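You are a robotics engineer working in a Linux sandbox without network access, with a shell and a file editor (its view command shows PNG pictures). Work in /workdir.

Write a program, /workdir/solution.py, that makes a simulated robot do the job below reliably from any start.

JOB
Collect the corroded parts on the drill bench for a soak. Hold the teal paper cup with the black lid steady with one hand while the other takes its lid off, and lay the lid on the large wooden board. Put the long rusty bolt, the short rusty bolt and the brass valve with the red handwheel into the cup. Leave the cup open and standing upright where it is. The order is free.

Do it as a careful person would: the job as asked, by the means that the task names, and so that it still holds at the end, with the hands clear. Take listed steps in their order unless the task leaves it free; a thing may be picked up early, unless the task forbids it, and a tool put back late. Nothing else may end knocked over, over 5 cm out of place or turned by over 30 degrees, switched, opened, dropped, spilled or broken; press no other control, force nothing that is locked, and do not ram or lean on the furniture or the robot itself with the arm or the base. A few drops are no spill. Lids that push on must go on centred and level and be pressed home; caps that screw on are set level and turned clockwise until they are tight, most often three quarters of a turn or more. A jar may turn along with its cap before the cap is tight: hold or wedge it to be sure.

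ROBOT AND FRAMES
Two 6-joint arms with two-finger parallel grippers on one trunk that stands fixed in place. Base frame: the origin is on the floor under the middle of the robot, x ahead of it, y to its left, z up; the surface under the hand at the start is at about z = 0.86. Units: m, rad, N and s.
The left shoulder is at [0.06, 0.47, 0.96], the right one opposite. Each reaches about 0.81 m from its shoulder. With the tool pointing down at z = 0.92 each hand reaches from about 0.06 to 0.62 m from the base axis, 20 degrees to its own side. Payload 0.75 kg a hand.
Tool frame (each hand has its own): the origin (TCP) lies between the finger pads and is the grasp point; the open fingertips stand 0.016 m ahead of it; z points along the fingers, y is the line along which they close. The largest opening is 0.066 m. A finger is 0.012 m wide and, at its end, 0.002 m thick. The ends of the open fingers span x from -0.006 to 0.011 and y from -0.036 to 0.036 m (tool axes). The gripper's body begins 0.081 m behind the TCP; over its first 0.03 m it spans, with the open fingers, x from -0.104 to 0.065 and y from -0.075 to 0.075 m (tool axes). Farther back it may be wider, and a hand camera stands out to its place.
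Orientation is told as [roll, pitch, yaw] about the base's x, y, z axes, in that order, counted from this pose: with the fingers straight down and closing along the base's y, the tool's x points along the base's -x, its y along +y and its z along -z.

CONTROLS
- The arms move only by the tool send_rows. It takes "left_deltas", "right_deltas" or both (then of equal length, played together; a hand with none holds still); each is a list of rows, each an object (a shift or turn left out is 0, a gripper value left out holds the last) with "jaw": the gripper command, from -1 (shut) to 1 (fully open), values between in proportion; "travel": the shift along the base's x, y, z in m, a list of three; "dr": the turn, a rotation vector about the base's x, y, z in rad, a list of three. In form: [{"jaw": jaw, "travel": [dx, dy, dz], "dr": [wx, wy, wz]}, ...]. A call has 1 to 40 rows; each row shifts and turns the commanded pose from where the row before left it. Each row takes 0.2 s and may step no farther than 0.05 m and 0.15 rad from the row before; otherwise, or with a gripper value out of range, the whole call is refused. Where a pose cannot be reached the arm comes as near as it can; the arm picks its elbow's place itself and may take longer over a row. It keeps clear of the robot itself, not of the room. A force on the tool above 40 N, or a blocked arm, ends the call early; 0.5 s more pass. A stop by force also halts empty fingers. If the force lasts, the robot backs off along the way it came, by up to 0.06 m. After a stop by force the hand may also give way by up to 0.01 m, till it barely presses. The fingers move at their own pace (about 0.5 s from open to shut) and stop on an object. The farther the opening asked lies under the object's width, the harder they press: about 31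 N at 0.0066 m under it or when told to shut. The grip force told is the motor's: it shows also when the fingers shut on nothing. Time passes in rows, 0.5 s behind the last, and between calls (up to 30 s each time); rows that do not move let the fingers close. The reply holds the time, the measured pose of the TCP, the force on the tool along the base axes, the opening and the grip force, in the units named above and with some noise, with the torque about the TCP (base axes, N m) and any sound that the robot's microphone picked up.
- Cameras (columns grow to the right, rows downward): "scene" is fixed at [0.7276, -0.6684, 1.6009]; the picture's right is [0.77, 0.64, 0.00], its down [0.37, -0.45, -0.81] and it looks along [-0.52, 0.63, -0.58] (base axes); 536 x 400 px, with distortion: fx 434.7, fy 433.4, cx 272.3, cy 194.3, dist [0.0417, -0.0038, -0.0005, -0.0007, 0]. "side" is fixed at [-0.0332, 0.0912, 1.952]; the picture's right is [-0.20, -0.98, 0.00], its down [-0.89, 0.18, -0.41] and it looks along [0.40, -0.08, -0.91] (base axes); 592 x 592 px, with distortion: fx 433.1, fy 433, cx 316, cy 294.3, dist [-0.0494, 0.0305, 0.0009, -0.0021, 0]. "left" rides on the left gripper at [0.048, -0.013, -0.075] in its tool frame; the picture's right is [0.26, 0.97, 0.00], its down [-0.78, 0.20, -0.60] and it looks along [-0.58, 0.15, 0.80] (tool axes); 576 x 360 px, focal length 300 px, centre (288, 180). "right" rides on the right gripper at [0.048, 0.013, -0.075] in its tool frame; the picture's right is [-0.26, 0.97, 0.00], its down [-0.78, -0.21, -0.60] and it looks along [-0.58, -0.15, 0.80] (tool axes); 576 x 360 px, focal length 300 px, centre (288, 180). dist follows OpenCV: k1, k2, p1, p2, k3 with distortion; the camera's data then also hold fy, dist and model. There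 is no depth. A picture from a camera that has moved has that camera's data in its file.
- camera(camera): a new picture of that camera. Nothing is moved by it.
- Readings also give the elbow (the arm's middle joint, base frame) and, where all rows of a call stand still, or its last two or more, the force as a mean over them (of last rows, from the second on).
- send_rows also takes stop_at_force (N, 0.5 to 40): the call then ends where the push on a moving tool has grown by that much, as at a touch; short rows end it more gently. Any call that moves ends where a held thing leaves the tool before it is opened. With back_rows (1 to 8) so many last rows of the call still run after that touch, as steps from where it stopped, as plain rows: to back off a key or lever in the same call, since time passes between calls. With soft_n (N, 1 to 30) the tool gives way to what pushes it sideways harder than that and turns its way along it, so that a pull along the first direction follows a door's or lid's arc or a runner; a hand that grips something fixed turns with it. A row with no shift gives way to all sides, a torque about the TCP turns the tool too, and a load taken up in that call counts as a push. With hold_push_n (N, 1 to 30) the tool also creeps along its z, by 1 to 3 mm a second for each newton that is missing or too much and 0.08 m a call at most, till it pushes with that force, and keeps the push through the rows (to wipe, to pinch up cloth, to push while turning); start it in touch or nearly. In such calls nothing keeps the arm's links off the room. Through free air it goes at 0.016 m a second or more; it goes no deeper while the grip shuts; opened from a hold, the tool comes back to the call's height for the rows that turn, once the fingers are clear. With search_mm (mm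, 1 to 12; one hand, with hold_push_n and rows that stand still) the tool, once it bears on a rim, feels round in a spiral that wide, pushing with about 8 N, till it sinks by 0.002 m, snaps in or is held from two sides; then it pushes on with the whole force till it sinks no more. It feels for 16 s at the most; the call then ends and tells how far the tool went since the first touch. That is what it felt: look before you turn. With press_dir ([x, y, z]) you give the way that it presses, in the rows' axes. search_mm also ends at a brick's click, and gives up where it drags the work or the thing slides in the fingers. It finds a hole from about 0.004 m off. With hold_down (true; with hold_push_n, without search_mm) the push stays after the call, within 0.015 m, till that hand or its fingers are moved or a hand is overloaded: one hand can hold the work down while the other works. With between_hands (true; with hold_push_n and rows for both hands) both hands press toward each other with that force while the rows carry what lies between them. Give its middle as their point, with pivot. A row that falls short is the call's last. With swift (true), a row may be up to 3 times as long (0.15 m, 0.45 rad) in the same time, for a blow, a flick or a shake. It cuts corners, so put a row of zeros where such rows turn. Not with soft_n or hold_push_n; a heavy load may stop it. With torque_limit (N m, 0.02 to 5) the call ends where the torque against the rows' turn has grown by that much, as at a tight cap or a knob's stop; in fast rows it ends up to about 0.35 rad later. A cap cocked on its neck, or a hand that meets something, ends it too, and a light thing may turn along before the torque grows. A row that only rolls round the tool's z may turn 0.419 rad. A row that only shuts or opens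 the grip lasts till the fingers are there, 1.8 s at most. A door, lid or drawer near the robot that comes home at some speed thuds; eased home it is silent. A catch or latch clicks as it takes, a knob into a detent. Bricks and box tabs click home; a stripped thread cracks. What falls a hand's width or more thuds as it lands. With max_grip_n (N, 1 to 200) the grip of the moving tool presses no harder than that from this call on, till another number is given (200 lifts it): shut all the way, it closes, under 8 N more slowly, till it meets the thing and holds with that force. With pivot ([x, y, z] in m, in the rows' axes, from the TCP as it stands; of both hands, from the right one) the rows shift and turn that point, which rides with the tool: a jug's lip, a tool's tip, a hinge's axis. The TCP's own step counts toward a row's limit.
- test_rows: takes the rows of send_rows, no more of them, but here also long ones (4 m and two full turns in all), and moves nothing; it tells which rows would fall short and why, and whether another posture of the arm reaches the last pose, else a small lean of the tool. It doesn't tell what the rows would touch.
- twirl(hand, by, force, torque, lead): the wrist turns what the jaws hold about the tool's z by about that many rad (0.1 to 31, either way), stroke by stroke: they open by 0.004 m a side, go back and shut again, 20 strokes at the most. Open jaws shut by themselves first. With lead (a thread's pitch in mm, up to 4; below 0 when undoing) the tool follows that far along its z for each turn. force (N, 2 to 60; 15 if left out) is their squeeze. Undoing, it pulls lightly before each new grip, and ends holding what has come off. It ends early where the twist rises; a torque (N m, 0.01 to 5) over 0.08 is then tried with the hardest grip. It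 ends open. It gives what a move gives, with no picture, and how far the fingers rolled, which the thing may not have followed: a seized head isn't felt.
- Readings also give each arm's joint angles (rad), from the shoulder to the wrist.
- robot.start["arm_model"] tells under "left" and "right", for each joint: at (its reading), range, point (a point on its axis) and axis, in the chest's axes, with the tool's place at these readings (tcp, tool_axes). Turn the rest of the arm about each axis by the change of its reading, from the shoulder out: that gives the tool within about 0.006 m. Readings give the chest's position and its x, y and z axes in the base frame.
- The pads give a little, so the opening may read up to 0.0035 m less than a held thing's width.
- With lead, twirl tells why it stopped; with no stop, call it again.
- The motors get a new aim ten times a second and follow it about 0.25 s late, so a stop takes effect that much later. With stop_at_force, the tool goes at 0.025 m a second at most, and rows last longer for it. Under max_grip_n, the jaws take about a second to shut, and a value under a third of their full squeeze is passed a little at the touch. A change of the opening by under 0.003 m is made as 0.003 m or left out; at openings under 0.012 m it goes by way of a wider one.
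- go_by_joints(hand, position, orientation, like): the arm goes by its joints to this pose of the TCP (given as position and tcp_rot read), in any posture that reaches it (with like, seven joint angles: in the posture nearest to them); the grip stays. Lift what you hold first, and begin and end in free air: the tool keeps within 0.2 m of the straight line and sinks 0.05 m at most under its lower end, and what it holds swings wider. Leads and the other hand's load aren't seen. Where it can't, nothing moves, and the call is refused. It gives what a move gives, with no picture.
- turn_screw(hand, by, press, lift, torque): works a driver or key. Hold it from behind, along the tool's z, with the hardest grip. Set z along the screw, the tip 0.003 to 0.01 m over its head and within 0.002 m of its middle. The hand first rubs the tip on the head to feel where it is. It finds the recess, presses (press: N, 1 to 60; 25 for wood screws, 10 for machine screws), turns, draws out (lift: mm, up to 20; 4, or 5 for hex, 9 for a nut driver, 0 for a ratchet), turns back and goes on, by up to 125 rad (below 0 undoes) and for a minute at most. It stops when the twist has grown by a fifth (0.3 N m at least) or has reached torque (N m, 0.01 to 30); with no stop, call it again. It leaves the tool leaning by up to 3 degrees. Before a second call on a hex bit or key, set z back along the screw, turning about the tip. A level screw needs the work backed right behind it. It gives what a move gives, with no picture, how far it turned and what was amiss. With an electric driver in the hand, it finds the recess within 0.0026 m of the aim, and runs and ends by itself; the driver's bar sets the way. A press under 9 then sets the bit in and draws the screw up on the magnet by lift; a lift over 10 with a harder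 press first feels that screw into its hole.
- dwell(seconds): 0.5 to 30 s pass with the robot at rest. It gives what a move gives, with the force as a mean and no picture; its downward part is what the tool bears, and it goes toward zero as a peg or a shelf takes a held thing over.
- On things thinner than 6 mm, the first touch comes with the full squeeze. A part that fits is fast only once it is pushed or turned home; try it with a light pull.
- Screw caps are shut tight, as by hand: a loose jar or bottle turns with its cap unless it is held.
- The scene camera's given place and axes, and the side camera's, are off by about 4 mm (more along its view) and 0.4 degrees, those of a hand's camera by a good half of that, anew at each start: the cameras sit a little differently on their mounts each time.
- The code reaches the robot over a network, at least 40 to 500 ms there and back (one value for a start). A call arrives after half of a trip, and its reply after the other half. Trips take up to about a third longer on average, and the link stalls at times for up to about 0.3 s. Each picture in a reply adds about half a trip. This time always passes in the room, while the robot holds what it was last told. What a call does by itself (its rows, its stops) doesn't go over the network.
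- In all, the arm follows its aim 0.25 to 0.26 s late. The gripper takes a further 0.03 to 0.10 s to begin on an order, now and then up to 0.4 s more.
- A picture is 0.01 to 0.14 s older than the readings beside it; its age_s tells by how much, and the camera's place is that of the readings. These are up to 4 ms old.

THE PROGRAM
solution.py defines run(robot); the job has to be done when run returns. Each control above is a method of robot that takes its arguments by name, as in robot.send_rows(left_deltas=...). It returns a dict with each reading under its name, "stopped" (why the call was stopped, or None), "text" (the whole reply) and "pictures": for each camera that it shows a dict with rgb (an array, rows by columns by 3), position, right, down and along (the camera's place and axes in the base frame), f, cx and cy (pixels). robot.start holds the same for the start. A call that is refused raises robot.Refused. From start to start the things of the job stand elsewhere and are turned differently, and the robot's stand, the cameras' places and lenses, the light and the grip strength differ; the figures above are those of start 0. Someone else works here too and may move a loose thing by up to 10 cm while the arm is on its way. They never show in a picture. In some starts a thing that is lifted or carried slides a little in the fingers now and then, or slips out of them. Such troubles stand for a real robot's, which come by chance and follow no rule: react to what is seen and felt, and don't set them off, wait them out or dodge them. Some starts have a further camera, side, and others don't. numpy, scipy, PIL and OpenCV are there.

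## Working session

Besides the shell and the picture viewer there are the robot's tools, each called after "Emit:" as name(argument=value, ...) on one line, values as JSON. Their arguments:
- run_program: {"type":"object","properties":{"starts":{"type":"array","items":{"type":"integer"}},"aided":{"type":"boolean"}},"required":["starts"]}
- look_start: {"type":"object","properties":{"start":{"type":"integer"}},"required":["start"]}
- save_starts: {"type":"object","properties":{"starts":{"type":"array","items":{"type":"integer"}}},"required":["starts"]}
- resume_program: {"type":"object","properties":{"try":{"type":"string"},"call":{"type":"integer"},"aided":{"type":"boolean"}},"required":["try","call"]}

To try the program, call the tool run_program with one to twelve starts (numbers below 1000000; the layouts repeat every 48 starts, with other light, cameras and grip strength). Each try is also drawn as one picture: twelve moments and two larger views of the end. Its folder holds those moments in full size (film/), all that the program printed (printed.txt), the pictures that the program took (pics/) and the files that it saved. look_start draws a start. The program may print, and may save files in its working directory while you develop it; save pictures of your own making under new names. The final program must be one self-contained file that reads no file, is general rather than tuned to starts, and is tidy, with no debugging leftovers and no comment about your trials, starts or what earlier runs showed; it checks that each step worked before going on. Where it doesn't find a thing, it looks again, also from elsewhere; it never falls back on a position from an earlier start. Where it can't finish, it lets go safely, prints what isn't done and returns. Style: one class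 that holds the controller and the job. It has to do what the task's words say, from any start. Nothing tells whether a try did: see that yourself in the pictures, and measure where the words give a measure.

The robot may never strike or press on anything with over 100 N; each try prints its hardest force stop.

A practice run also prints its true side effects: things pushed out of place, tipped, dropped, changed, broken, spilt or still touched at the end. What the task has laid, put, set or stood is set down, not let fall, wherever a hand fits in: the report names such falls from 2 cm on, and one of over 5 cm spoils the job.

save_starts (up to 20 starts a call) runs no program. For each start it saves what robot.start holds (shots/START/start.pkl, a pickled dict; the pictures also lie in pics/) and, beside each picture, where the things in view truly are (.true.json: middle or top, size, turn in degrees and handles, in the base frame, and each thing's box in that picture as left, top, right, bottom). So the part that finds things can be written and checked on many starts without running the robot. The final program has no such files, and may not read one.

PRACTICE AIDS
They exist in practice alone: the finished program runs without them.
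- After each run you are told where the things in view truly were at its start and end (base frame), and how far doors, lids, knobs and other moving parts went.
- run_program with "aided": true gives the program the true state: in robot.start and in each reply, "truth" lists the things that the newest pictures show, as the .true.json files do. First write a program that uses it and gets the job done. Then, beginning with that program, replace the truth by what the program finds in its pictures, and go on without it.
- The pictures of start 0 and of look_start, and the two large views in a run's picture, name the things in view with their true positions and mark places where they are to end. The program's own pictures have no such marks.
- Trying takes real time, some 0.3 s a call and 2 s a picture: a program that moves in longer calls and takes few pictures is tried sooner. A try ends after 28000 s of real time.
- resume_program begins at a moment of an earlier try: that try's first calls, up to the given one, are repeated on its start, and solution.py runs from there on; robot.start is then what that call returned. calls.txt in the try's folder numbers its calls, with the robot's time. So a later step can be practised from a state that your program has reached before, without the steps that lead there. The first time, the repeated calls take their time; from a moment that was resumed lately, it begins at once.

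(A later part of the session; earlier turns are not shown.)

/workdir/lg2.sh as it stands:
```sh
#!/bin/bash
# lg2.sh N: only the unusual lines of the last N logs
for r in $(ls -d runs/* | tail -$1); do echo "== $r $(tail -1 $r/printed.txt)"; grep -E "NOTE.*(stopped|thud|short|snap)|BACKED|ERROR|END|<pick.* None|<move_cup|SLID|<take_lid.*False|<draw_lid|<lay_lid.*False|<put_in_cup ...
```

Emit:
run_program(starts=[144,145,146,147,148,149,150,151,152,153,154,155], aided=true)

```text
start 144: the program ran to its end; ended at 416 s after 257 calls; force stops 0; side effects: none; picture: runs/066_start144/film.png
truly, at the start (base frame, m): paper coffee cup middle [0.369, 0.18, 0.941], turned -114.0 degrees; long rusty bolt middle [0.371, -0.006, 0.868], turned -19.0 degrees; short rusty bolt middle [0.361, -0.186, 0.868], turned -65.0 degrees; tarnished brass valve middle [0.513, -0.227, 0.888], turned -69.0 degrees; drill vise screw middle [0.453, 0.455, 1.07], turned to -0.0 degrees (shut 0.0, open 2520.0); drill vise jaw middle [0.53, 0.455, 1.069], slid to -0.0 (shut 0.0, open 0.028); drill press switch middle [0.52, 0.455, 1.331], turned to -0.0 degrees (shut 0.0, open 50.0); drill press chuck middle [0.585, 0.455, 1.212], turned to 0.0 degrees (shut 0.0, open 360.0); drill press table middle [0.59, 0.455, 1.041], slid to 0.06 (shut 0.0, open 0.08); drill press quill middle [0.585, 0.455, 1.303], slid to -0.0 (shut 0.0, open 0.07); cup lid middle [0.369, 0.18, 1.032], turned -114.0 degrees; drill press feed lever middle [0.62, 0.369, 1.33], turned to -0.0 degrees (shut 0.0, open 160.0); pine block middle [0.59, -0.4, 0.875], turned 0.0 degrees; table crank middle [0.72, 0.383, 1.068], turned to -0.0 degrees (shut -2160.0, open 720.0)
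truly, at the end (base frame, m): paper coffee cup middle [0.377, 0.169, 0.941], turned -117.0 degrees; long rusty bolt middle [0.389, 0.157, 0.92], turned 147.0 degrees; short rusty bolt middle [0.359, 0.166, 0.905], turned 124.0 degrees; tarnished brass valve middle [0.378, 0.172, 0.91], turned 76.0 degrees; drill vise screw middle [0.453, 0.455, 1.07], turned to -0.0 degrees (shut 0.0, open 2520.0); drill press switch middle [0.52, 0.455, 1.331], turned to -0.0 degrees (shut 0.0, open 50.0); drill vise jaw middle [0.53, 0.455, 1.069], slid to -0.0 (shut 0.0, open 0.028); drill press chuck middle [0.585, 0.455, 1.212], turned to 0.0 degrees (shut 0.0, open 360.0); drill press quill middle [0.585, 0.455, 1.303], slid to -0.0 (shut 0.0, open 0.07); drill press table middle [0.59, 0.455, 1.041], slid to 0.06 (shut 0.0, open 0.08); drill press feed lever middle [0.62, 0.369, 1.33], turned to -0.0 degrees (shut 0.0, open 160.0)
truly, parts that move: drill vise screw turns from 0 (shut) to 2520 (open) degrees: -0 at the start, -0 to -0 on the way, -0 at the end; drill vise jaw slides from 0 (shut) to 28 (open) mm: -0 at the start, -0 to -0 on the way, -0 at the end; drill press switch turns from 0 (shut) to 50 (open) degrees: -0 at the start, -0 to -0 on the way, -0 at the end; drill press chuck turns from 0 (shut) to 360 (open) degrees: 0 at the start, 0 to 0 on the way, 0 at the end; drill press table slides from 0 (shut) to 80 (open) mm: 60 at the start, 60 to 60 on the way, 60 at the end; drill press quill slides from 0 (shut) to 70 (open) mm: -0 at the start, -0 to -0 on the way, -0 at the end; drill press feed lever turns from 0 (shut) to 160 (open) degrees: -0 at the start, -0 to -0 on the way, -0 at the end; table crank turns from -2160 (shut) to 720 (open) degrees: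 -0 at the start, -0 to -0 on the way, -0 at the end
The job is done.

start 145: the simulator could not run this start; take another

start 146: the simulator could not run this start; take another

start 147: the program ran to its end; ended at 450 s after 244 calls; force stops 0; side effects: none; picture: runs/066_start147/film.png
truly, at the start (base frame, m): paper coffee cup middle [0.325, 0.034, 0.941], turned 58.0 degrees; long rusty bolt middle [0.397, -0.165, 0.868], turned 163.0 degrees; short rusty bolt middle [0.436, -0.261, 0.868], turned -69.0 degrees; tarnished brass valve middle [0.299, -0.414, 0.888], turned 77.0 degrees; drill vise screw middle [0.403, 0.455, 1.07], turned to -0.0 degrees (shut 0.0, open 2520.0); drill vise jaw middle [0.48, 0.455, 1.069], slid to -0.0 (shut 0.0, open 0.028); drill press chuck middle [0.535, 0.455, 1.212], turned to 0.0 degrees (shut 0.0, open 360.0); drill press switch middle [0.47, 0.455, 1.331], turned to -0.0 degrees (shut 0.0, open 50.0); drill press table middle [0.54, 0.455, 1.041], slid to 0.06 (shut 0.0, open 0.08); drill press quill middle [0.535, 0.455, 1.303], slid to -0.0 (shut 0.0, open 0.07); drill press feed lever middle [0.57, 0.369, 1.33], turned to -0.0 degrees (shut 0.0, open 160.0); table crank middle [0.67, 0.383, 1.068], turned to -0.0 degrees (shut -2160.0, open 720.0); pine block middle [0.5, -0.439, 0.875], turned 0.0 degrees; cup lid middle [0.325, 0.034, 1.032], turned 58.0 degrees
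truly, at the end (base frame, m): paper coffee cup middle [0.331, 0.033, 0.941], turned 55.0 degrees; long rusty bolt middle [0.345, 0.027, 0.92], turned 64.0 degrees; short rusty bolt middle [0.316, 0.024, 0.905], turned 60.0 degrees; tarnished brass valve middle [0.33, 0.036, 0.91], turned 94.0 degrees; drill vise screw middle [0.403, 0.455, 1.07], turned to -0.0 degrees (shut 0.0, open 2520.0); drill press switch middle [0.47, 0.455, 1.331], turned to -0.0 degrees (shut 0.0, open 50.0); drill vise jaw middle [0.48, 0.455, 1.069], slid to -0.0 (shut 0.0, open 0.028); drill press chuck middle [0.535, 0.455, 1.212], turned to 0.0 degrees (shut 0.0, open 360.0); drill press quill middle [0.535, 0.455, 1.303], slid to -0.0 (shut 0.0, open 0.07); drill press table middle [0.54, 0.455, 1.041], slid to 0.06 (shut 0.0, open 0.08); drill press feed lever middle [0.57, 0.369, 1.33], turned to -0.0 degrees (shut 0.0, open 160.0); pine block middle [0.5, -0.439, 0.875], turned 0.0 degrees
truly, parts that move: drill vise screw turns from 0 (shut) to 2520 (open) degrees: -0 at the start, -0 to -0 on the way, -0 at the end; drill vise jaw slides from 0 (shut) to 28 (open) mm: -0 at the start, -0 to -0 on the way, -0 at the end; drill press chuck turns from 0 (shut) to 360 (open) degrees: 0 at the start, 0 to 0 on the way, 0 at the end; drill press switch turns from 0 (shut) to 50 (open) degrees: -0 at the start, -0 to -0 on the way, -0 at the end; drill press table slides from 0 (shut) to 80 (open) mm: 60 at the start, 60 to 60 on the way, 60 at the end; drill press quill slides from 0 (shut) to 70 (open) mm: -0 at the start, -0 to -0 on the way, -0 at the end; drill press feed lever turns from 0 (shut) to 160 (open) degrees: -0 at the start, -0 to -0 on the way, -0 at the end; table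 crank turns from -2160 (shut) to 720 (open) degrees: -0 at the start, -0 to -0 on the way, -0 at the end
The job is done.

start 148: the program ran to its end; ended at 752 s after 409 calls; force stops 0; side effects: coffee cup tipped; coffee cup was pushed out of place; picture: runs/066_start148/film.png
truly, at the start (base frame, m): paper coffee cup middle [0.474, 0.148, 0.941], turned -112.0 degrees; long rusty bolt middle [0.367, -0.056, 0.868], turned -7.0 degrees; short rusty bolt middle [0.332, -0.148, 0.868], turned 113.0 degrees; tarnished brass valve middle [0.34, -0.31, 0.888], turned 99.0 degrees; drill vise screw middle [0.453, 0.455, 1.07], turned to -0.0 degrees (shut 0.0, open 2520.0); drill vise jaw middle [0.53, 0.455, 1.069], slid to -0.0 (shut 0.0, open 0.028); drill press switch middle [0.52, 0.455, 1.331], turned to -0.0 degrees (shut 0.0, open 50.0); drill press chuck middle [0.585, 0.455, 1.212], turned to 0.0 degrees (shut 0.0, open 360.0); drill press table middle [0.59, 0.455, 1.041], slid to 0.06 (shut 0.0, open 0.08); drill press quill middle [0.585, 0.455, 1.303], slid to -0.0 (shut 0.0, open 0.07); pine block middle [0.499, -0.4, 0.875], turned 0.0 degrees; drill press feed lever middle [0.62, 0.369, 1.33], turned to -0.0 degrees (shut 0.0, open 160.0); cup lid middle [0.474, 0.148, 1.032], turned -112.0 degrees; table crank middle [0.72, 0.383, 1.068], turned to -0.0 degrees (shut -2160.0, open 720.0)
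truly, at the end (base frame, m): paper coffee cup middle [0.525, 0.158, 0.897], turned -129.0 degrees; drill vise screw middle [0.453, 0.455, 1.07], turned to -0.0 degrees (shut 0.0, open 2520.0); drill press switch middle [0.52, 0.455, 1.331], turned to -0.0 degrees (shut 0.0, open 50.0); drill vise jaw middle [0.53, 0.455, 1.069], slid to -0.0 (shut 0.0, open 0.028); drill press chuck middle [0.585, 0.455, 1.212], turned to 0.0 degrees (shut 0.0, open 360.0); drill press quill middle [0.585, 0.455, 1.303], slid to -0.0 (shut 0.0, open 0.07); drill press table middle [0.59, 0.455, 1.041], slid to 0.06 (shut 0.0, open 0.08); pine block middle [0.499, -0.4, 0.875], turned 0.0 degrees; drill press feed lever middle [0.62, 0.369, 1.33], turned to -0.0 degrees (shut 0.0, open 160.0)
truly, parts that move: drill vise screw turns from 0 (shut) to 2520 (open) degrees: -0 at the start, -0 to -0 on the way, -0 at the end; drill vise jaw slides from 0 (shut) to 28 (open) mm: -0 at the start, -0 to -0 on the way, -0 at the end; drill press switch turns from 0 (shut) to 50 (open) degrees: -0 at the start, -0 to -0 on the way, -0 at the end; drill press chuck turns from 0 (shut) to 360 (open) degrees: 0 at the start, 0 to 0 on the way, 0 at the end; drill press table slides from 0 (shut) to 80 (open) mm: 60 at the start, 60 to 60 on the way, 60 at the end; drill press quill slides from 0 (shut) to 70 (open) mm: -0 at the start, -0 to -0 on the way, -0 at the end; drill press feed lever turns from 0 (shut) to 160 (open) degrees: -0 at the start, -0 to -0 on the way, -0 at the end; table crank turns from -2160 (shut) to 720 (open) degrees: -0 at the start, -0 to -0 on the way, -0 at the end
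Not done, or not seen to be: leaving the cup upright in its place

start 149: the program ran to its end; ended at 371 s after 251 calls; force stops 0; side effects: none; picture: runs/066_start149/film.png
truly, at the start (base frame, m): paper coffee cup middle [0.284, 0.193, 0.941], turned 22.0 degrees; long rusty bolt middle [0.351, 0.054, 0.868], turned -60.0 degrees; short rusty bolt middle [0.303, -0.092, 0.868], turned 115.0 degrees; tarnished brass valve middle [0.393, -0.179, 0.888], turned 115.0 degrees; cup lid middle [0.284, 0.193, 1.032], turned 22.0 degrees; drill vise screw middle [0.403, 0.505, 1.07], turned to -0.0 degrees (shut 0.0, open 2520.0); drill press switch middle [0.47, 0.505, 1.331], turned to -0.0 degrees (shut 0.0, open 50.0); drill press feed lever middle [0.57, 0.419, 1.33], turned to -0.0 degrees (shut 0.0, open 160.0); drill vise jaw middle [0.48, 0.505, 1.069], slid to -0.0 (shut 0.0, open 0.028); drill press chuck middle [0.535, 0.505, 1.212], turned to 0.0 degrees (shut 0.0, open 360.0); pine block middle [0.5, -0.297, 0.875], turned 0.0 degrees; drill press quill middle [0.535, 0.505, 1.303], slid to -0.0 (shut 0.0, open 0.07); drill press table middle [0.54, 0.505, 1.041], slid to 0.06 (shut 0.0, open 0.08)
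truly, at the end (base frame, m): paper coffee cup middle [0.286, 0.196, 0.941], turned 24.0 degrees; long rusty bolt middle [0.303, 0.194, 0.92], turned 53.0 degrees; short rusty bolt middle [0.27, 0.191, 0.905], turned 39.0 degrees; drill vise screw middle [0.403, 0.505, 1.07], turned to -0.0 degrees (shut 0.0, open 2520.0); drill press switch middle [0.47, 0.505, 1.331], turned to -0.0 degrees (shut 0.0, open 50.0); drill vise jaw middle [0.48, 0.505, 1.069], slid to -0.0 (shut 0.0, open 0.028); drill press chuck middle [0.535, 0.505, 1.212], turned to 0.0 degrees (shut 0.0, open 360.0); drill press quill middle [0.535, 0.505, 1.303], slid to -0.0 (shut 0.0, open 0.07); drill press table middle [0.54, 0.505, 1.041], slid to 0.06 (shut 0.0, open 0.08); drill press feed lever middle [0.57, 0.419, 1.33], turned to -0.0 degrees (shut 0.0, open 160.0)
truly, parts that move: drill vise screw turns from 0 (shut) to 2520 (open) degrees: -0 at the start, -0 to -0 on the way, -0 at the end; drill press switch turns from 0 (shut) to 50 (open) degrees: -0 at the start, -0 to -0 on the way, -0 at the end; drill press feed lever turns from 0 (shut) to 160 (open) degrees: -0 at the start, -0 to -0 on the way, -0 at the end; drill vise jaw slides from 0 (shut) to 28 (open) mm: -0 at the start, -0 to -0 on the way, -0 at the end; drill press chuck turns from 0 (shut) to 360 (open) degrees: 0 at the start, 0 to 0 on the way, 0 at the end; drill press quill slides from 0 (shut) to 70 (open) mm: -0 at the start, -0 to -0 on the way, -0 at the end; drill press table slides from 0 (shut) to 80 (open) mm: 60 at the start, 60 to 60 on the way, 60 at the end; table crank turns from -2160 (shut) to 720 (open) degrees: -0 at the start, -0 to -0 on the way, -0 at the end
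The job is done.

start 150: the program ran to its end; ended at 992 s after 570 calls; force stops 0; side effects: none; picture: runs/066_start150/film.png
truly, at the start (base frame, m): paper coffee cup middle [0.383, 0.197, 0.941], turned 81.0 degrees; long rusty bolt middle [0.412, 0.029, 0.868], turned -146.0 degrees; short rusty bolt middle [0.445, -0.244, 0.868], turned 69.0 degrees; tarnished brass valve middle [0.554, -0.187, 0.888], turned 105.0 degrees; drill vise screw middle [0.453, 0.555, 1.07], turned to -0.0 degrees (shut 0.0, open 2520.0); drill vise jaw middle [0.53, 0.555, 1.069], slid to -0.0 (shut 0.0, open 0.028); drill press switch middle [0.52, 0.555, 1.331], turned to -0.0 degrees (shut 0.0, open 50.0); drill press chuck middle [0.585, 0.555, 1.212], turned to 0.0 degrees (shut 0.0, open 360.0); cup lid middle [0.383, 0.197, 1.032], turned 81.0 degrees; drill press table middle [0.59, 0.555, 1.041], slid to 0.06 (shut 0.0, open 0.08); drill press quill middle [0.585, 0.555, 1.303], slid to -0.0 (shut 0.0, open 0.07); drill press feed lever middle [0.62, 0.469, 1.33], turned to -0.0 degrees (shut 0.0, open 160.0); pine block middle [0.55, -0.331, 0.875], turned 0.0 degrees; table crank middle [0.72, 0.483, 1.068], turned to -0.0 degrees (shut -2160.0, open 720.0)
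truly, at the end (base frame, m): paper coffee cup middle [0.384, 0.192, 0.941], turned 76.0 degrees; tarnished brass valve middle [0.384, 0.197, 0.967], turned 89.0 degrees; drill vise screw middle [0.453, 0.555, 1.07], turned to -0.0 degrees (shut 0.0, open 2520.0); drill press switch middle [0.52, 0.555, 1.331], turned to -0.0 degrees (shut 0.0, open 50.0); drill vise jaw middle [0.53, 0.555, 1.069], slid to -0.0 (shut 0.0, open 0.028); drill press chuck middle [0.585, 0.555, 1.212], turned to 0.0 degrees (shut 0.0, open 360.0); drill press quill middle [0.585, 0.555, 1.303], slid to -0.0 (shut 0.0, open 0.07); drill press table middle [0.59, 0.555, 1.041], slid to 0.06 (shut 0.0, open 0.08); drill press feed lever middle [0.62, 0.469, 1.33], turned to -0.0 degrees (shut 0.0, open 160.0)
truly, parts that move: drill vise screw turns from 0 (shut) to 2520 (open) degrees: -0 at the start, -0 to -0 on the way, -0 at the end; drill vise jaw slides from 0 (shut) to 28 (open) mm: -0 at the start, -0 to -0 on the way, -0 at the end; drill press switch turns from 0 (shut) to 50 (open) degrees: -0 at the start, -0 to -0 on the way, -0 at the end; drill press chuck turns from 0 (shut) to 360 (open) degrees: 0 at the start, 0 to 0 on the way, 0 at the end; drill press table slides from 0 (shut) to 80 (open) mm: 60 at the start, 60 to 60 on the way, 60 at the end; drill press quill slides from 0 (shut) to 70 (open) mm: -0 at the start, -0 to -0 on the way, -0 at the end; drill press feed lever turns from 0 (shut) to 160 (open) degrees: -0 at the start, -0 to -0 on the way, -0 at the end; table crank turns from -2160 (shut) to 720 (open) degrees: -0 at the start, -0 to -0 on the way, -0 at the end
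Not done, or not seen to be: putting the short bolt into the cup

start 151: the program ran to its end; ended at 452 s after 272 calls; force stops 1, the hardest at 40 N; side effects: none; picture: runs/066_start151/film.png
truly, at the start (base frame, m): paper coffee cup middle [0.453, 0.087, 0.941], turned -113.0 degrees; long rusty bolt middle [0.363, -0.188, 0.868], turned -47.0 degrees; short rusty bolt middle [0.439, -0.362, 0.868], turned 164.0 degrees; tarnished brass valve middle [0.324, -0.388, 0.888], turned 122.0 degrees; drill vise screw middle [0.453, 0.455, 1.07], turned to -0.0 degrees (shut 0.0, open 2520.0); drill vise jaw middle [0.53, 0.455, 1.069], slid to -0.0 (shut 0.0, open 0.028); drill press switch middle [0.52, 0.455, 1.331], turned to -0.0 degrees (shut 0.0, open 50.0); drill press chuck middle [0.585, 0.455, 1.212], turned to 0.0 degrees (shut 0.0, open 360.0); drill press table middle [0.59, 0.455, 1.041], slid to 0.06 (shut 0.0, open 0.08); drill press quill middle [0.585, 0.455, 1.303], slid to -0.0 (shut 0.0, open 0.07); cup lid middle [0.453, 0.087, 1.032], turned -113.0 degrees; drill press feed lever middle [0.62, 0.369, 1.33], turned to -0.0 degrees (shut 0.0, open 160.0); table crank middle [0.72, 0.383, 1.068], turned to -0.0 degrees (shut -2160.0, open 720.0)
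truly, at the end (base frame, m): paper coffee cup middle [0.453, 0.088, 0.941], turned -114.0 degrees; long rusty bolt middle [0.47, 0.088, 0.921], turned -73.0 degrees; short rusty bolt middle [0.438, 0.097, 0.906], turned 107.0 degrees; tarnished brass valve middle [0.45, 0.084, 0.967], turned -127.0 degrees; drill vise screw middle [0.453, 0.455, 1.07], turned to -0.0 degrees (shut 0.0, open 2520.0); drill press switch middle [0.52, 0.455, 1.331], turned to -0.0 degrees (shut 0.0, open 50.0); drill vise jaw middle [0.53, 0.455, 1.069], slid to -0.0 (shut 0.0, open 0.028); drill press chuck middle [0.585, 0.455, 1.212], turned to 0.0 degrees (shut 0.0, open 360.0); drill press quill middle [0.585, 0.455, 1.303], slid to -0.0 (shut 0.0, open 0.07); drill press table middle [0.59, 0.455, 1.041], slid to 0.06 (shut 0.0, open 0.08); drill press feed lever middle [0.62, 0.369, 1.33], turned to -0.0 degrees (shut 0.0, open 160.0)
truly, parts that move: drill vise screw turns from 0 (shut) to 2520 (open) degrees: -0 at the start, -0 to -0 on the way, -0 at the end; drill vise jaw slides from 0 (shut) to 28 (open) mm: -0 at the start, -0 to -0 on the way, -0 at the end; drill press switch turns from 0 (shut) to 50 (open) degrees: -0 at the start, -0 to -0 on the way, -0 at the end; drill press chuck turns from 0 (shut) to 360 (open) degrees: 0 at the start, 0 to 0 on the way, 0 at the end; drill press table slides from 0 (shut) to 80 (open) mm: 60 at the start, 60 to 60 on the way, 60 at the end; drill press quill slides from 0 (shut) to 70 (open) mm: -0 at the start, -0 to -0 on the way, -0 at the end; drill press feed lever turns from 0 (shut) to 160 (open) degrees: -0 at the start, -0 to -0 on the way, -0 at the end; table crank turns from -2160 (shut) to 720 (open) degrees: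 -0 at the start, -0 to -0 on the way, -0 at the end
The job is done.

start 152: the program ran to its end; ended at 464 s after 309 calls; force stops 2, the hardest at 40 N; side effects: none; picture: runs/066_start152/film.png
truly, at the start (base frame, m): paper coffee cup middle [0.331, 0.149, 0.941], turned 69.0 degrees; long rusty bolt middle [0.268, -0.116, 0.868], turned 60.0 degrees; short rusty bolt middle [0.417, -0.142, 0.868], turned 11.0 degrees; tarnished brass valve middle [0.322, -0.348, 0.888], turned 16.0 degrees; drill vise screw middle [0.403, 0.505, 1.07], turned to -0.0 degrees (shut 0.0, open 2520.0); drill vise jaw middle [0.48, 0.505, 1.069], slid to -0.0 (shut 0.0, open 0.028); drill press chuck middle [0.535, 0.505, 1.212], turned to 0.0 degrees (shut 0.0, open 360.0); drill press table middle [0.54, 0.505, 1.041], slid to 0.06 (shut 0.0, open 0.08); drill press quill middle [0.535, 0.505, 1.303], slid to -0.0 (shut 0.0, open 0.07); drill press feed lever middle [0.57, 0.419, 1.33], turned to -0.0 degrees (shut 0.0, open 160.0); cup lid middle [0.331, 0.149, 1.032], turned 69.0 degrees; table crank middle [0.67, 0.433, 1.068], turned to -0.0 degrees (shut -2160.0, open 720.0)
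truly, at the end (base frame, m): paper coffee cup middle [0.337, 0.146, 0.941], turned 71.0 degrees; long rusty bolt middle [0.352, 0.138, 0.92], turned 63.0 degrees; short rusty bolt middle [0.322, 0.139, 0.905], turned 54.0 degrees; tarnished brass valve middle [0.338, 0.149, 0.91], turned -96.0 degrees; drill vise screw middle [0.403, 0.505, 1.07], turned to -0.0 degrees (shut 0.0, open 2520.0); drill vise jaw middle [0.48, 0.505, 1.069], slid to -0.0 (shut 0.0, open 0.028); drill press chuck middle [0.535, 0.505, 1.212], turned to 0.0 degrees (shut 0.0, open 360.0); drill press quill middle [0.535, 0.505, 1.303], slid to -0.0 (shut 0.0, open 0.07); drill press table middle [0.54, 0.505, 1.041], slid to 0.06 (shut 0.0, open 0.08); drill press feed lever middle [0.57, 0.419, 1.33], turned to -0.0 degrees (shut 0.0, open 160.0); pine block middle [0.5, -0.468, 0.875], turned 0.0 degrees
truly, parts that move: drill vise screw turns from 0 (shut) to 2520 (open) degrees: -0 at the start, -0 to -0 on the way, -0 at the end; drill vise jaw slides from 0 (shut) to 28 (open) mm: -0 at the start, -0 to -0 on the way, -0 at the end; drill press chuck turns from 0 (shut) to 360 (open) degrees: 0 at the start, 0 to 0 on the way, 0 at the end; drill press table slides from 0 (shut) to 80 (open) mm: 60 at the start, 60 to 60 on the way, 60 at the end; drill press quill slides from 0 (shut) to 70 (open) mm: -0 at the start, -0 to -0 on the way, -0 at the end; drill press feed lever turns from 0 (shut) to 160 (open) degrees: -0 at the start, -0 to -0 on the way, -0 at the end; table crank turns from -2160 (shut) to 720 (open) degrees: -0 at the start, -0 to -0 on the way, -0 at the end; drill press switch turns from 0 (shut) to 50 (open) degrees: -0 at the start, -0 to -0 on the way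, -0 at the end
The job is done.

start 153: the program ran to its end; ended at 459 s after 272 calls; force stops 0; side effects: none; picture: runs/066_start153/film.png
truly, at the start (base frame, m): paper coffee cup middle [0.334, 0.154, 0.941], turned 84.0 degrees; long rusty bolt middle [0.445, 0.04, 0.868], turned -86.0 degrees; short rusty bolt middle [0.35, 0.048, 0.868], turned -133.0 degrees; tarnished brass valve middle [0.415, -0.223, 0.888], turned -13.0 degrees; drill vise screw middle [0.453, 0.555, 1.07], turned to -0.0 degrees (shut 0.0, open 2520.0); drill vise jaw middle [0.53, 0.555, 1.069], slid to -0.0 (shut 0.0, open 0.028); drill press switch middle [0.52, 0.555, 1.331], turned to -0.0 degrees (shut 0.0, open 50.0); drill press chuck middle [0.585, 0.555, 1.212], turned to 0.0 degrees (shut 0.0, open 360.0); drill press table middle [0.59, 0.555, 1.041], slid to 0.06 (shut 0.0, open 0.08); drill press quill middle [0.585, 0.555, 1.303], slid to -0.0 (shut 0.0, open 0.07); cup lid middle [0.334, 0.154, 1.032], turned 84.0 degrees; drill press feed lever middle [0.62, 0.469, 1.33], turned to -0.0 degrees (shut 0.0, open 160.0); pine block middle [0.519, -0.3, 0.875], turned 0.0 degrees; table crank middle [0.72, 0.483, 1.068], turned to -0.0 degrees (shut -2160.0, open 720.0)
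truly, at the end (base frame, m): paper coffee cup middle [0.34, 0.153, 0.941], turned 86.0 degrees; long rusty bolt middle [0.358, 0.155, 0.92], turned 57.0 degrees; short rusty bolt middle [0.327, 0.144, 0.905], turned 67.0 degrees; tarnished brass valve middle [0.341, 0.156, 0.91], turned -106.0 degrees; drill vise screw middle [0.453, 0.555, 1.07], turned to -0.0 degrees (shut 0.0, open 2520.0); drill press switch middle [0.52, 0.555, 1.331], turned to -0.0 degrees (shut 0.0, open 50.0); drill vise jaw middle [0.53, 0.555, 1.069], slid to -0.0 (shut 0.0, open 0.028); drill press chuck middle [0.585, 0.555, 1.212], turned to 0.0 degrees (shut 0.0, open 360.0); drill press quill middle [0.585, 0.555, 1.303], slid to -0.0 (shut 0.0, open 0.07); drill press table middle [0.59, 0.555, 1.041], slid to 0.06 (shut 0.0, open 0.08); drill press feed lever middle [0.62, 0.469, 1.33], turned to -0.0 degrees (shut 0.0, open 160.0)
truly, parts that move: drill vise screw turns from 0 (shut) to 2520 (open) degrees: -0 at the start, -0 to -0 on the way, -0 at the end; drill vise jaw slides from 0 (shut) to 28 (open) mm: -0 at the start, -0 to -0 on the way, -0 at the end; drill press switch turns from 0 (shut) to 50 (open) degrees: -0 at the start, -0 to -0 on the way, -0 at the end; drill press chuck turns from 0 (shut) to 360 (open) degrees: 0 at the start, 0 to 0 on the way, 0 at the end; drill press table slides from 0 (shut) to 80 (open) mm: 60 at the start, 60 to 60 on the way, 60 at the end; drill press quill slides from 0 (shut) to 70 (open) mm: -0 at the start, -0 to -0 on the way, -0 at the end; drill press feed lever turns from 0 (shut) to 160 (open) degrees: -0 at the start, -0 to -0 on the way, -0 at the end; table crank turns from -2160 (shut) to 720 (open) degrees: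 -0 at the start, -0 to -0 on the way, -0 at the end
The job is done.

start 154: the program ran to its end; ended at 589 s after 316 calls; force stops 0; side effects: none; picture: runs/066_start154/film.png
truly, at the start (base frame, m): paper coffee cup middle [0.452, 0.321, 0.941], turned 45.0 degrees; long rusty bolt middle [0.343, 0.112, 0.868], turned 160.0 degrees; short rusty bolt middle [0.493, -0.053, 0.868], turned -177.0 degrees; tarnished brass valve middle [0.47, -0.206, 0.888], turned 165.0 degrees; cup lid middle [0.452, 0.321, 1.032], turned 45.0 degrees; pine block middle [0.55, -0.311, 0.875], turned 0.0 degrees; drill vise screw middle [0.453, 0.655, 1.07], turned to -0.0 degrees (shut 0.0, open 2520.0); drill press feed lever middle [0.62, 0.569, 1.33], turned to -0.0 degrees (shut 0.0, open 160.0); drill press switch middle [0.52, 0.655, 1.331], turned to -0.0 degrees (shut 0.0, open 50.0)
truly, at the end (base frame, m): paper coffee cup middle [0.454, 0.321, 0.941], turned 47.0 degrees; short rusty bolt middle [0.437, 0.325, 0.905], turned 41.0 degrees; drill vise screw middle [0.453, 0.655, 1.07], turned to -0.0 degrees (shut 0.0, open 2520.0); drill press switch middle [0.52, 0.655, 1.331], turned to -0.0 degrees (shut 0.0, open 50.0); drill vise jaw middle [0.53, 0.655, 1.069], slid to -0.0 (shut 0.0, open 0.028); drill press chuck middle [0.585, 0.655, 1.212], turned to 0.0 degrees (shut 0.0, open 360.0); drill press quill middle [0.585, 0.655, 1.303], slid to -0.0 (shut 0.0, open 0.07); drill press feed lever middle [0.62, 0.569, 1.33], turned to -0.0 degrees (shut 0.0, open 160.0)
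truly, parts that move: drill vise screw turns from 0 (shut) to 2520 (open) degrees: -0 at the start, -0 to -0 on the way, -0 at the end; drill press feed lever turns from 0 (shut) to 160 (open) degrees: -0 at the start, -0 to -0 on the way, -0 at the end; drill press switch turns from 0 (shut) to 50 (open) degrees: -0 at the start, -0 to -0 on the way, -0 at the end; drill vise jaw slides from 0 (shut) to 28 (open) mm: -0 at the start, -0 to -0 on the way, -0 at the end; drill press chuck turns from 0 (shut) to 360 (open) degrees: 0 at the start, 0 to 0 on the way, 0 at the end; drill press table slides from 0 (shut) to 80 (open) mm: 60 at the start, 60 to 60 on the way, 60 at the end; drill press quill slides from 0 (shut) to 70 (open) mm: -0 at the start, -0 to -0 on the way, -0 at the end; table crank turns from -2160 (shut) to 720 (open) degrees: -0 at the start, -0 to -0 on the way, -0 at the end
The job is done.

start 155: the program ran to its end; ended at 805 s after 519 calls; force stops 9, the hardest at 40 N; side effects: none; picture: runs/066_start155/film.png
truly, at the start (base frame, m): paper coffee cup middle [0.394, 0.173, 0.941], turned 61.0 degrees; long rusty bolt middle [0.376, -0.022, 0.868], turned 105.0 degrees; short rusty bolt middle [0.441, -0.123, 0.868], turned -12.0 degrees; tarnished brass valve middle [0.548, -0.14, 0.888], turned 132.0 degrees; cup lid middle [0.394, 0.173, 1.032], turned 61.0 degrees
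truly, at the end (base frame, m): paper coffee cup middle [0.397, 0.167, 0.941], turned 60.0 degrees; long rusty bolt middle [0.403, 0.185, 0.92], turned -81.0 degrees; tarnished brass valve middle [0.396, 0.163, 0.964], turned -91.0 degrees; drill vise screw middle [0.503, 0.605, 1.07], turned to -0.0 degrees (shut 0.0, open 2520.0); drill press switch middle [0.57, 0.605, 1.331], turned to -0.0 degrees (shut 0.0, open 50.0); drill vise jaw middle [0.58, 0.605, 1.069], slid to -0.0 (shut 0.0, open 0.028); drill press chuck middle [0.635, 0.605, 1.212], turned to 0.0 degrees (shut 0.0, open 360.0)
truly, parts that move: drill vise screw turns from 0 (shut) to 2520 (open) degrees: -0 at the start, -0 to -0 on the way, -0 at the end; drill vise jaw slides from 0 (shut) to 28 (open) mm: -0 at the start, -0 to -0 on the way, -0 at the end; drill press switch turns from 0 (shut) to 50 (open) degrees: -0 at the start, -0 to -0 on the way, -0 at the end; drill press chuck turns from 0 (shut) to 360 (open) degrees: 0 at the start, 0 to 0 on the way, 0 at the end; drill press table slides from 0 (shut) to 80 (open) mm: 60 at the start, 60 to 60 on the way, 60 at the end; spring clamp handle turns from -28 (shut) to 14 (open) degrees: -0.2 at the start, -0.2 to -0.2 on the way, -0.2 at the end; drill press feed lever turns from 0 (shut) to 160 (open) degrees: -0 at the start, -0 to -0 on the way, -0 at the end; drill press quill slides from 0 (shut) to 70 (open) mm: -0 at the start, -0 to -0 on the way, -0 at the end
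Not done, or not seen to be: putting the long bolt into the cup
```

```bash
cd /workdir; ./lg2.sh 12
```

```text
== runs/066_start144 The job is done.
187 289 SLID long bolt 9 dip 9.0 q [ 59. -122. -21.] F 14.0
248 402 BACKED z 20 lead 40
256 416 END [] cpu85 cup[377,169,941]y-117t0 lid[596,-96,898]y-174t0 valve[378,172,910]y76t85 long bolt[389,157,920]y147t90 short bolt[359,166,905]y124t90
== runs/066_start145 
103 166 <lay_lid(0.89) False lid[297,177,1084]y70t14
103 166 <lay_lid(0.89) False lid[297,177,1084]y70t14
103 166 <lay_lid(0.89) False lid[297,177,1084]y70t14
103 166 <lay_lid(0.89) False lid[297,177,1084]y70t14
133 209 <lid_on_board() False lid[531,-253,868]y-44t180
175 272 SLID valve 51 dip 70.0 q [ 48. -137. -22.] F 27.0
175 272 <put_in_cup() False valve[303,238,1077]y82t149
184 290 NOTE send_rows stopped in row 3 (right hand): the held thing left []
== runs/066_start146 
== runs/066_start147 The job is done.
187 335 NOTE send_rows ['heard: thud']
235 432 BACKED z 20 lead 37
244 450 END [] cpu95 cup[331,33,941]y55t0 lid[557,-101,898]y6t0 valve[330,36,910]y94t85 long bolt[345,27,920]y64t90 short bolt[316,24,905]y60t90
== runs/066_start148 Not done, or not seen to be: leaving the cup upright in its place
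 92 165 <move_cup(..) True lid[462,118,1032]y-112t0
265 508 <move_cup([array([0.4732, 0.1462])]) False lid[607,-102,898]y-174t0
272 523 BACKED z 48 lead 32
293 559 <calibrate(left,1) False 
312 591 <calibrate(left,1) False 
331 624 <calibrate(left,1) False 
351 659 <calibrate(left,1) False 
370 690 <calibrate(left,1) False 
389 722 <calibrate(left,1) False 
389 722 <hold_cup() False lid[607,-102,898]y-174t0
402 744 <calibrate(left,1) False 
406 752 END [] cpu123 cup[525,158,897]y-129t85 lid[607,-102,898]y-174t0 valve[498,167,891]y-19t1 long bolt[501,146,883]y-22t83 short bolt[500,188,883]y-16t106
== runs/066_start149 The job is done.
242 357 BACKED z 20 lead 38
251 371 END [] cpu87 cup[286,196,941]y24t0 lid[546,-42,898]y-9t0 valve[286,199,910]y-92t85 long bolt[303,194,920]y53t69 short bolt[270,191,905]y39t90
== runs/066_start150 Not done, or not seen to be: putting the short bolt into the cup
 89 153 <move_cup(..) True lid[361,159,1032]y80t0
174 300 SLID valve 17 dip 40.0 q [51. 29. 30.] F 10.0
258 474 BACKED z 19 lead 34
292 536 <lies_in_cup(short bolt) False short bolt[364,141,906]y-15t101
370 662 <survey(['short bolt'],[447,-243]) False 
408 724 <lies_in_cup(short bolt) False short bolt[364,141,906]y-15t101
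484 847 <survey(['short bolt'],None) False 
522 909 <lies_in_cup(short bolt) False short bolt[364,141,906]y-15t101
558 972 <move_cup([array([0.3832, 0.1954])]) True lid[598,-9,898]y21t0
561 976 BACKED z 17 lead 36
569 992 END ['short bolt'] cpu110 cup[384,192,941]y76t0 lid[598,-9,898]y21t0 valve[384,197,967]y89t159 long bolt[376,150,920]y8t86 short bolt[364,141,906]y-15t101
== runs/066_start151 The job is done.
156 244 SLID valve 34 dip 47.0 q [59. 69. 32.] F 3.0
160 252 NOTE send_rows stopped in row 2 (right hand): the force on the to []
195 318 SLID long bolt 9 dip 11.0 q [64. 73. 35.] F 8.0
244 408 BACKED z 26 lead 35
270 452 END [] cpu89 cup[453,88,941]y-114t0 lid[613,-93,898]y-167t0 valve[450,84,967]y-127t159 long bolt[470,88,921]y-73t81 short bolt[438,97,906]y107t84
== runs/066_start152 The job is done.
 52 77 NOTE send_rows stopped in row 3 (right hand): the force on the to []
 53 80 NOTE send_rows stopped in row 10 (right hand): the force on the t []
184 252 SLID valve 19 dip 37.0 q [59. 69. 32.] F 17.0
206 291 <pick(right,long bolt) None long bolt[268,-116,868]y60t3
212 299 <pick(right,long bolt) None long bolt[268,-116,868]y60t3
218 308 <pick(right,long bolt) None long bolt[268,-116,868]y60t3
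224 316 <pick(right,long bolt) None long bolt[268,-116,868]y60t3
250 358 NOTE send_rows ['heard: thud']
299 450 BACKED z 22 lead 38
308 464 END [] cpu96 cup[337,146,941]y71t0 lid[551,-54,898]y39t0 valve[338,149,910]y-96t85 long bolt[352,138,920]y63t90 short bolt[322,139,905]y54t90
== runs/066_start153 The job is done.
209 337 SLID long bolt 11 dip 42.0 q [ 52. -157. -41.] F 8.0
263 445 BACKED z 18 lead 45
271 459 END [] cpu83 cup[340,153,941]y86t0 lid[607,2,898]y23t0 valve[341,156,910]y-106t85 long bolt[358,155,920]y57t72 short bolt[327,144,905]y67t90
== runs/066_start154 The job is done.
 89 150 <move_cup(..) True lid[459,129,1032]y46t0
184 323 BACKED z 22 lead 36
221 407 NOTE send_rows ['heard: thud']
306 570 <move_cup([array([0.4591, 0.3144])]) True lid[582,93,898]y38t0
309 573 BACKED z 17 lead 33
316 589 END [] cpu93 cup[454,321,941]y47t0 lid[582,93,898]y38t0 valve[455,324,910]y60t85 long bolt[466,310,920]y41t90 short bolt[437,325,905]y41t90
== runs/066_start155 Not done, or not seen to be: putting the long bolt into the cup
159 221 SLID valve 28 dip 36.0 q [51. 46. 21.] F 10.0
159 221 <put_in_cup() False valve[402,178,1064]y-104t105
199 285 SLID valve 21 dip 34.0 q [51. 46. 21.] F 11.0
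205 294 NOTE send_rows stopped in row 3 (right hand): the force on the to []
207 297 NOTE send_rows stopped in row 2 (right hand): the force on the to []
214 318 NOTE send_rows stopped in row 4 (right hand): the force on the to []
216 322 NOTE send_rows stopped in row 3 (right hand): the force on the to []
219 337 NOTE send_rows stopped in row 18 (right hand): the force on the t []
219 337 <put_in_cup() False valve[450,157,1092]y169t78
220 339 NOTE send_rows stopped in row 4 (right hand): the force on the to []
221 340 NOTE send_rows stopped in row 3 (right hand): the force on the to []
222 342 NOTE send_rows stopped in row 5 (right hand): the force on the to []
223 344 NOTE send_rows stopped in row 3 (right hand): the force on the to []
261 412 NOTE send_rows ['heard: thud']
287 463 NOTE send_rows stopped in row 8 (right hand): the held thing left []
287 463 <pick(right,valve) None valve[552,-120,877]y132t84
319 512 SLID valve 12 dip 19.0 q [54. 65. 32.] F 12.0
362 592 NOTE send_rows ['heard: thud']
373 610 BACKED z 19 lead 37
407 659 <lies_in_cup(long bolt) False long bolt[403,185,920]y-81t82
481 755 <survey(['long bolt'],[373,-28]) False 
517 805 <lies_in_cup(long bolt) False long bolt[403,185,920]y-81t82
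518 805 END ['long bolt'] cpu110 cup[397,167,941]y60t0 lid[640,37,898]y40t0 valve[396,163,964]y-91t90 long bolt[403,185,920]y-81t82 short bolt[393,169,902]y123t71
```

```bash
cd /workdir && for r in runs/058* runs/061* runs/064* runs/066*; do echo -n "${r:5:3}_${r: -3} "; awk '/inhand valve/{printf "%s%s ", substr($5,1,1), $6} /closed r.*valve/{printf "<z%s op%s F%s> ", substr($5,length($5)-3,3), $(NF-4)*1000, $(NF-3)} /hover valve|SLID valve/{printf "%s%s/%s ", $3,$5,$7} /<pick\(right,valve\) \{/{printf "%s %s ", $6,$7}' $r/log.txt | sed 's/tilt=/t/g; s/lean=/l/g; s/}//g' | cut -c1-200; echo; done | grep -v '^$'
```

```text
058_108 s[-30,1,-3] <z877 op0 F0.0299> t0.25 l0.00 hover2/16.0 
058_109 s[-29,1,-2] <z879 op0 F0.0298> t0.25 l0.00 hover1/16.0 
058_110 s[-29,-2,-3] <z878 op0 F0.0296> t0.25 l0.00 hover2/16.0 
058_111 s[-30,-8,0] <z881 op0 F0.0299> t0.25 l0.00 s[-26,-2,-12] hover2/16.0 
058_117 s[-26,4,-3] <z879 op0 F0.0299> t0.25 l0.00 hover2/16.0 
058_118 s[44,-2,-22] <z877 op0 F0.0> s[-39,-1,-2] <z878 op0 F0.0297> t0.25 l0.00 g[-33,9,2] g[-22,2,4] s[-31,-8,4] hover6/16.0 
058_119 s[-29,-1,-1] <z880 op0 F0.0299> t0.25 l0.00 hover2/17.0 
058_121 s[-26,-2,-4] <z878 op0 F0.0298> t0.25 l0.00 hover3/17.0 
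058_125 s[-29,2,-2] <z879 op0 F0.0296> t0.25 l0.00 hover3/16.0 
061_126 s[-24,4,-4] <z878 op0 F0.0308> <z877 op0 F0.0296> t0.25 l0.00 hover2/17.0 
061_127 s[-20,7,-6] <z877 op0 F0.0302> <z877 op0 F0.03> t0.25 l0.00 g[-26,-4,-9] hover4/17.0 
061_129 s[-27,-5,-3] <z879 op0 F0.0304> <z879 op0 F0.0299> t0.25 l0.00 hover2/17.0 
061_130 <z881 op0 F0.047> s[-21,-6,-2] <z881 op0 F0.03> t0.25 l0.00 s[-25,-2,-9] hover2/14.0 
061_134 s[-17,0,-5] <z879 op0 F0.0304> <z879 op0 F0.0297> t0.25 l0.00 g[-26,-5,-6] hover2/17.0 
061_136 <z879 op0 F0.0458> s[-27,0,-3] <z879 op0 F0.0298> t0.25 l0.00 SLID6/19.0 hover0/19.0 
061_137 s[-31,-4,-4] <z877 op0 F0.0304> <z877 op0 F0.0296> t0.25 l0.00 hover5/16.0 
061_138 <z879 op0 F0.0442> <z879 op0 F0.0421> <z880 op0 F0.0471> <z880 op0 F0.0447> <z879 op0 F0.0432> s[-24,8,-3] <z879 op0 F0.0299> t0.25 l0.00 hover3/16.0 
061_139 s[-29,7,-3] <z877 op0 F0.0302> <z877 op0 F0.0299> t0.25 l0.00 g[-22,-4,0] g[-31,-10,1] hover5/16.0 
061_141 s[-25,4,-3] <z879 op0 F0.0304> <z879 op0 F0.0297> t0.25 l0.00 g[-28,-4,-6] hover1/14.0 
064_126 s[-28,2,1] <z882 op0 F0.0313> t0.25 l0.00 SLID9/21.0 hover1/20.0 
064_136 s[-26,-1,-3] <z880 op0 F0.0302> s[-21,0,27] s[-1,-3,78] s[-25,-1,-2] <z880 op0 F0.031> t0.25 l0.00 SLID5/17.0 hover4/21.0 
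064_138 s[-29,-8,-2] <z880 op0 F0.0296> t0.25 l0.00 g[-21,-3,1] g[-30,7,0] SLID5/16.0 hover0/16.0 
064_141 s[-24,4,-1] <z881 op0 F0.0311> t0.25 l0.00 s[-27,-5,-3] hover1/16.0 
066_144 s[-30,-1,-2] <z879 op0 F0.0297> t0.25 l0.00 hover3/16.0 
066_145 s[-34,2,1] <z880 op0 F0.0315> t0.25 l0.00 g[-26,4,30] g[-24,-4,22] SLID51/70.0 g[-29,6,29] s[-59,5,25] s[-57,6,3] 
066_146 s[-33,0,-3] <z878 op0 F0.0295> t0.25 l0.00 hover7/16.0 
066_147 s[-30,0,-1] <z879 op0 F0.03> t0.25 l0.00 hover6/16.0 
066_148 s[-28,6,-1] <z880 op0 F0.031> t0.25 l0.00 hover1/16.0 
066_149 s[-24,8,-4] <z878 op0 F0.0296> t0.25 l0.00 g[-22,-1,-8] hover4/16.0 
066_150 s[-27,3,5] <z880 op0 F0.0313> s[-26,3,16] s[-13,-4,35] t0.50 l0.00 SLID17/40.0 hover1/40.0 s[-2,-5,38] 
066_151 s[-25,-2,-3] <z879 op0 F0.0308> s[-25,-3,14] t0.25 l0.00 SLID34/47.0 hover1/47.0 s[-23,-3,26] 
066_152 s[-23,-2,-4] <z878 op0 F0.03> t0.25 l0.00 g[-32,-5,0] SLID19/37.0 hover1/37.0 
066_153 s[-26,1,-2] <z880 op0 F0.0298> t0.25 l0.00 hover4/17.0 
066_154 s[-31,6,-3] <z878 op0 F0.0297> t0.25 l0.00 g[-24,1,1] hover5/17.0 
066_155 s[-28,4,2] <z882 op0 F0.0308> s[-30,8,11] t0.25 l-0.17 s[-38,5,16] SLID28/36.0 s[-35,10,6] <z884 op0 F0.0292> t0.25 l-0.17 g[-29,6,13] SLID21/34.0 hover0/34.0 hover1/36.0 s[-34,10,4] s[-29,4,3] <z884 
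```

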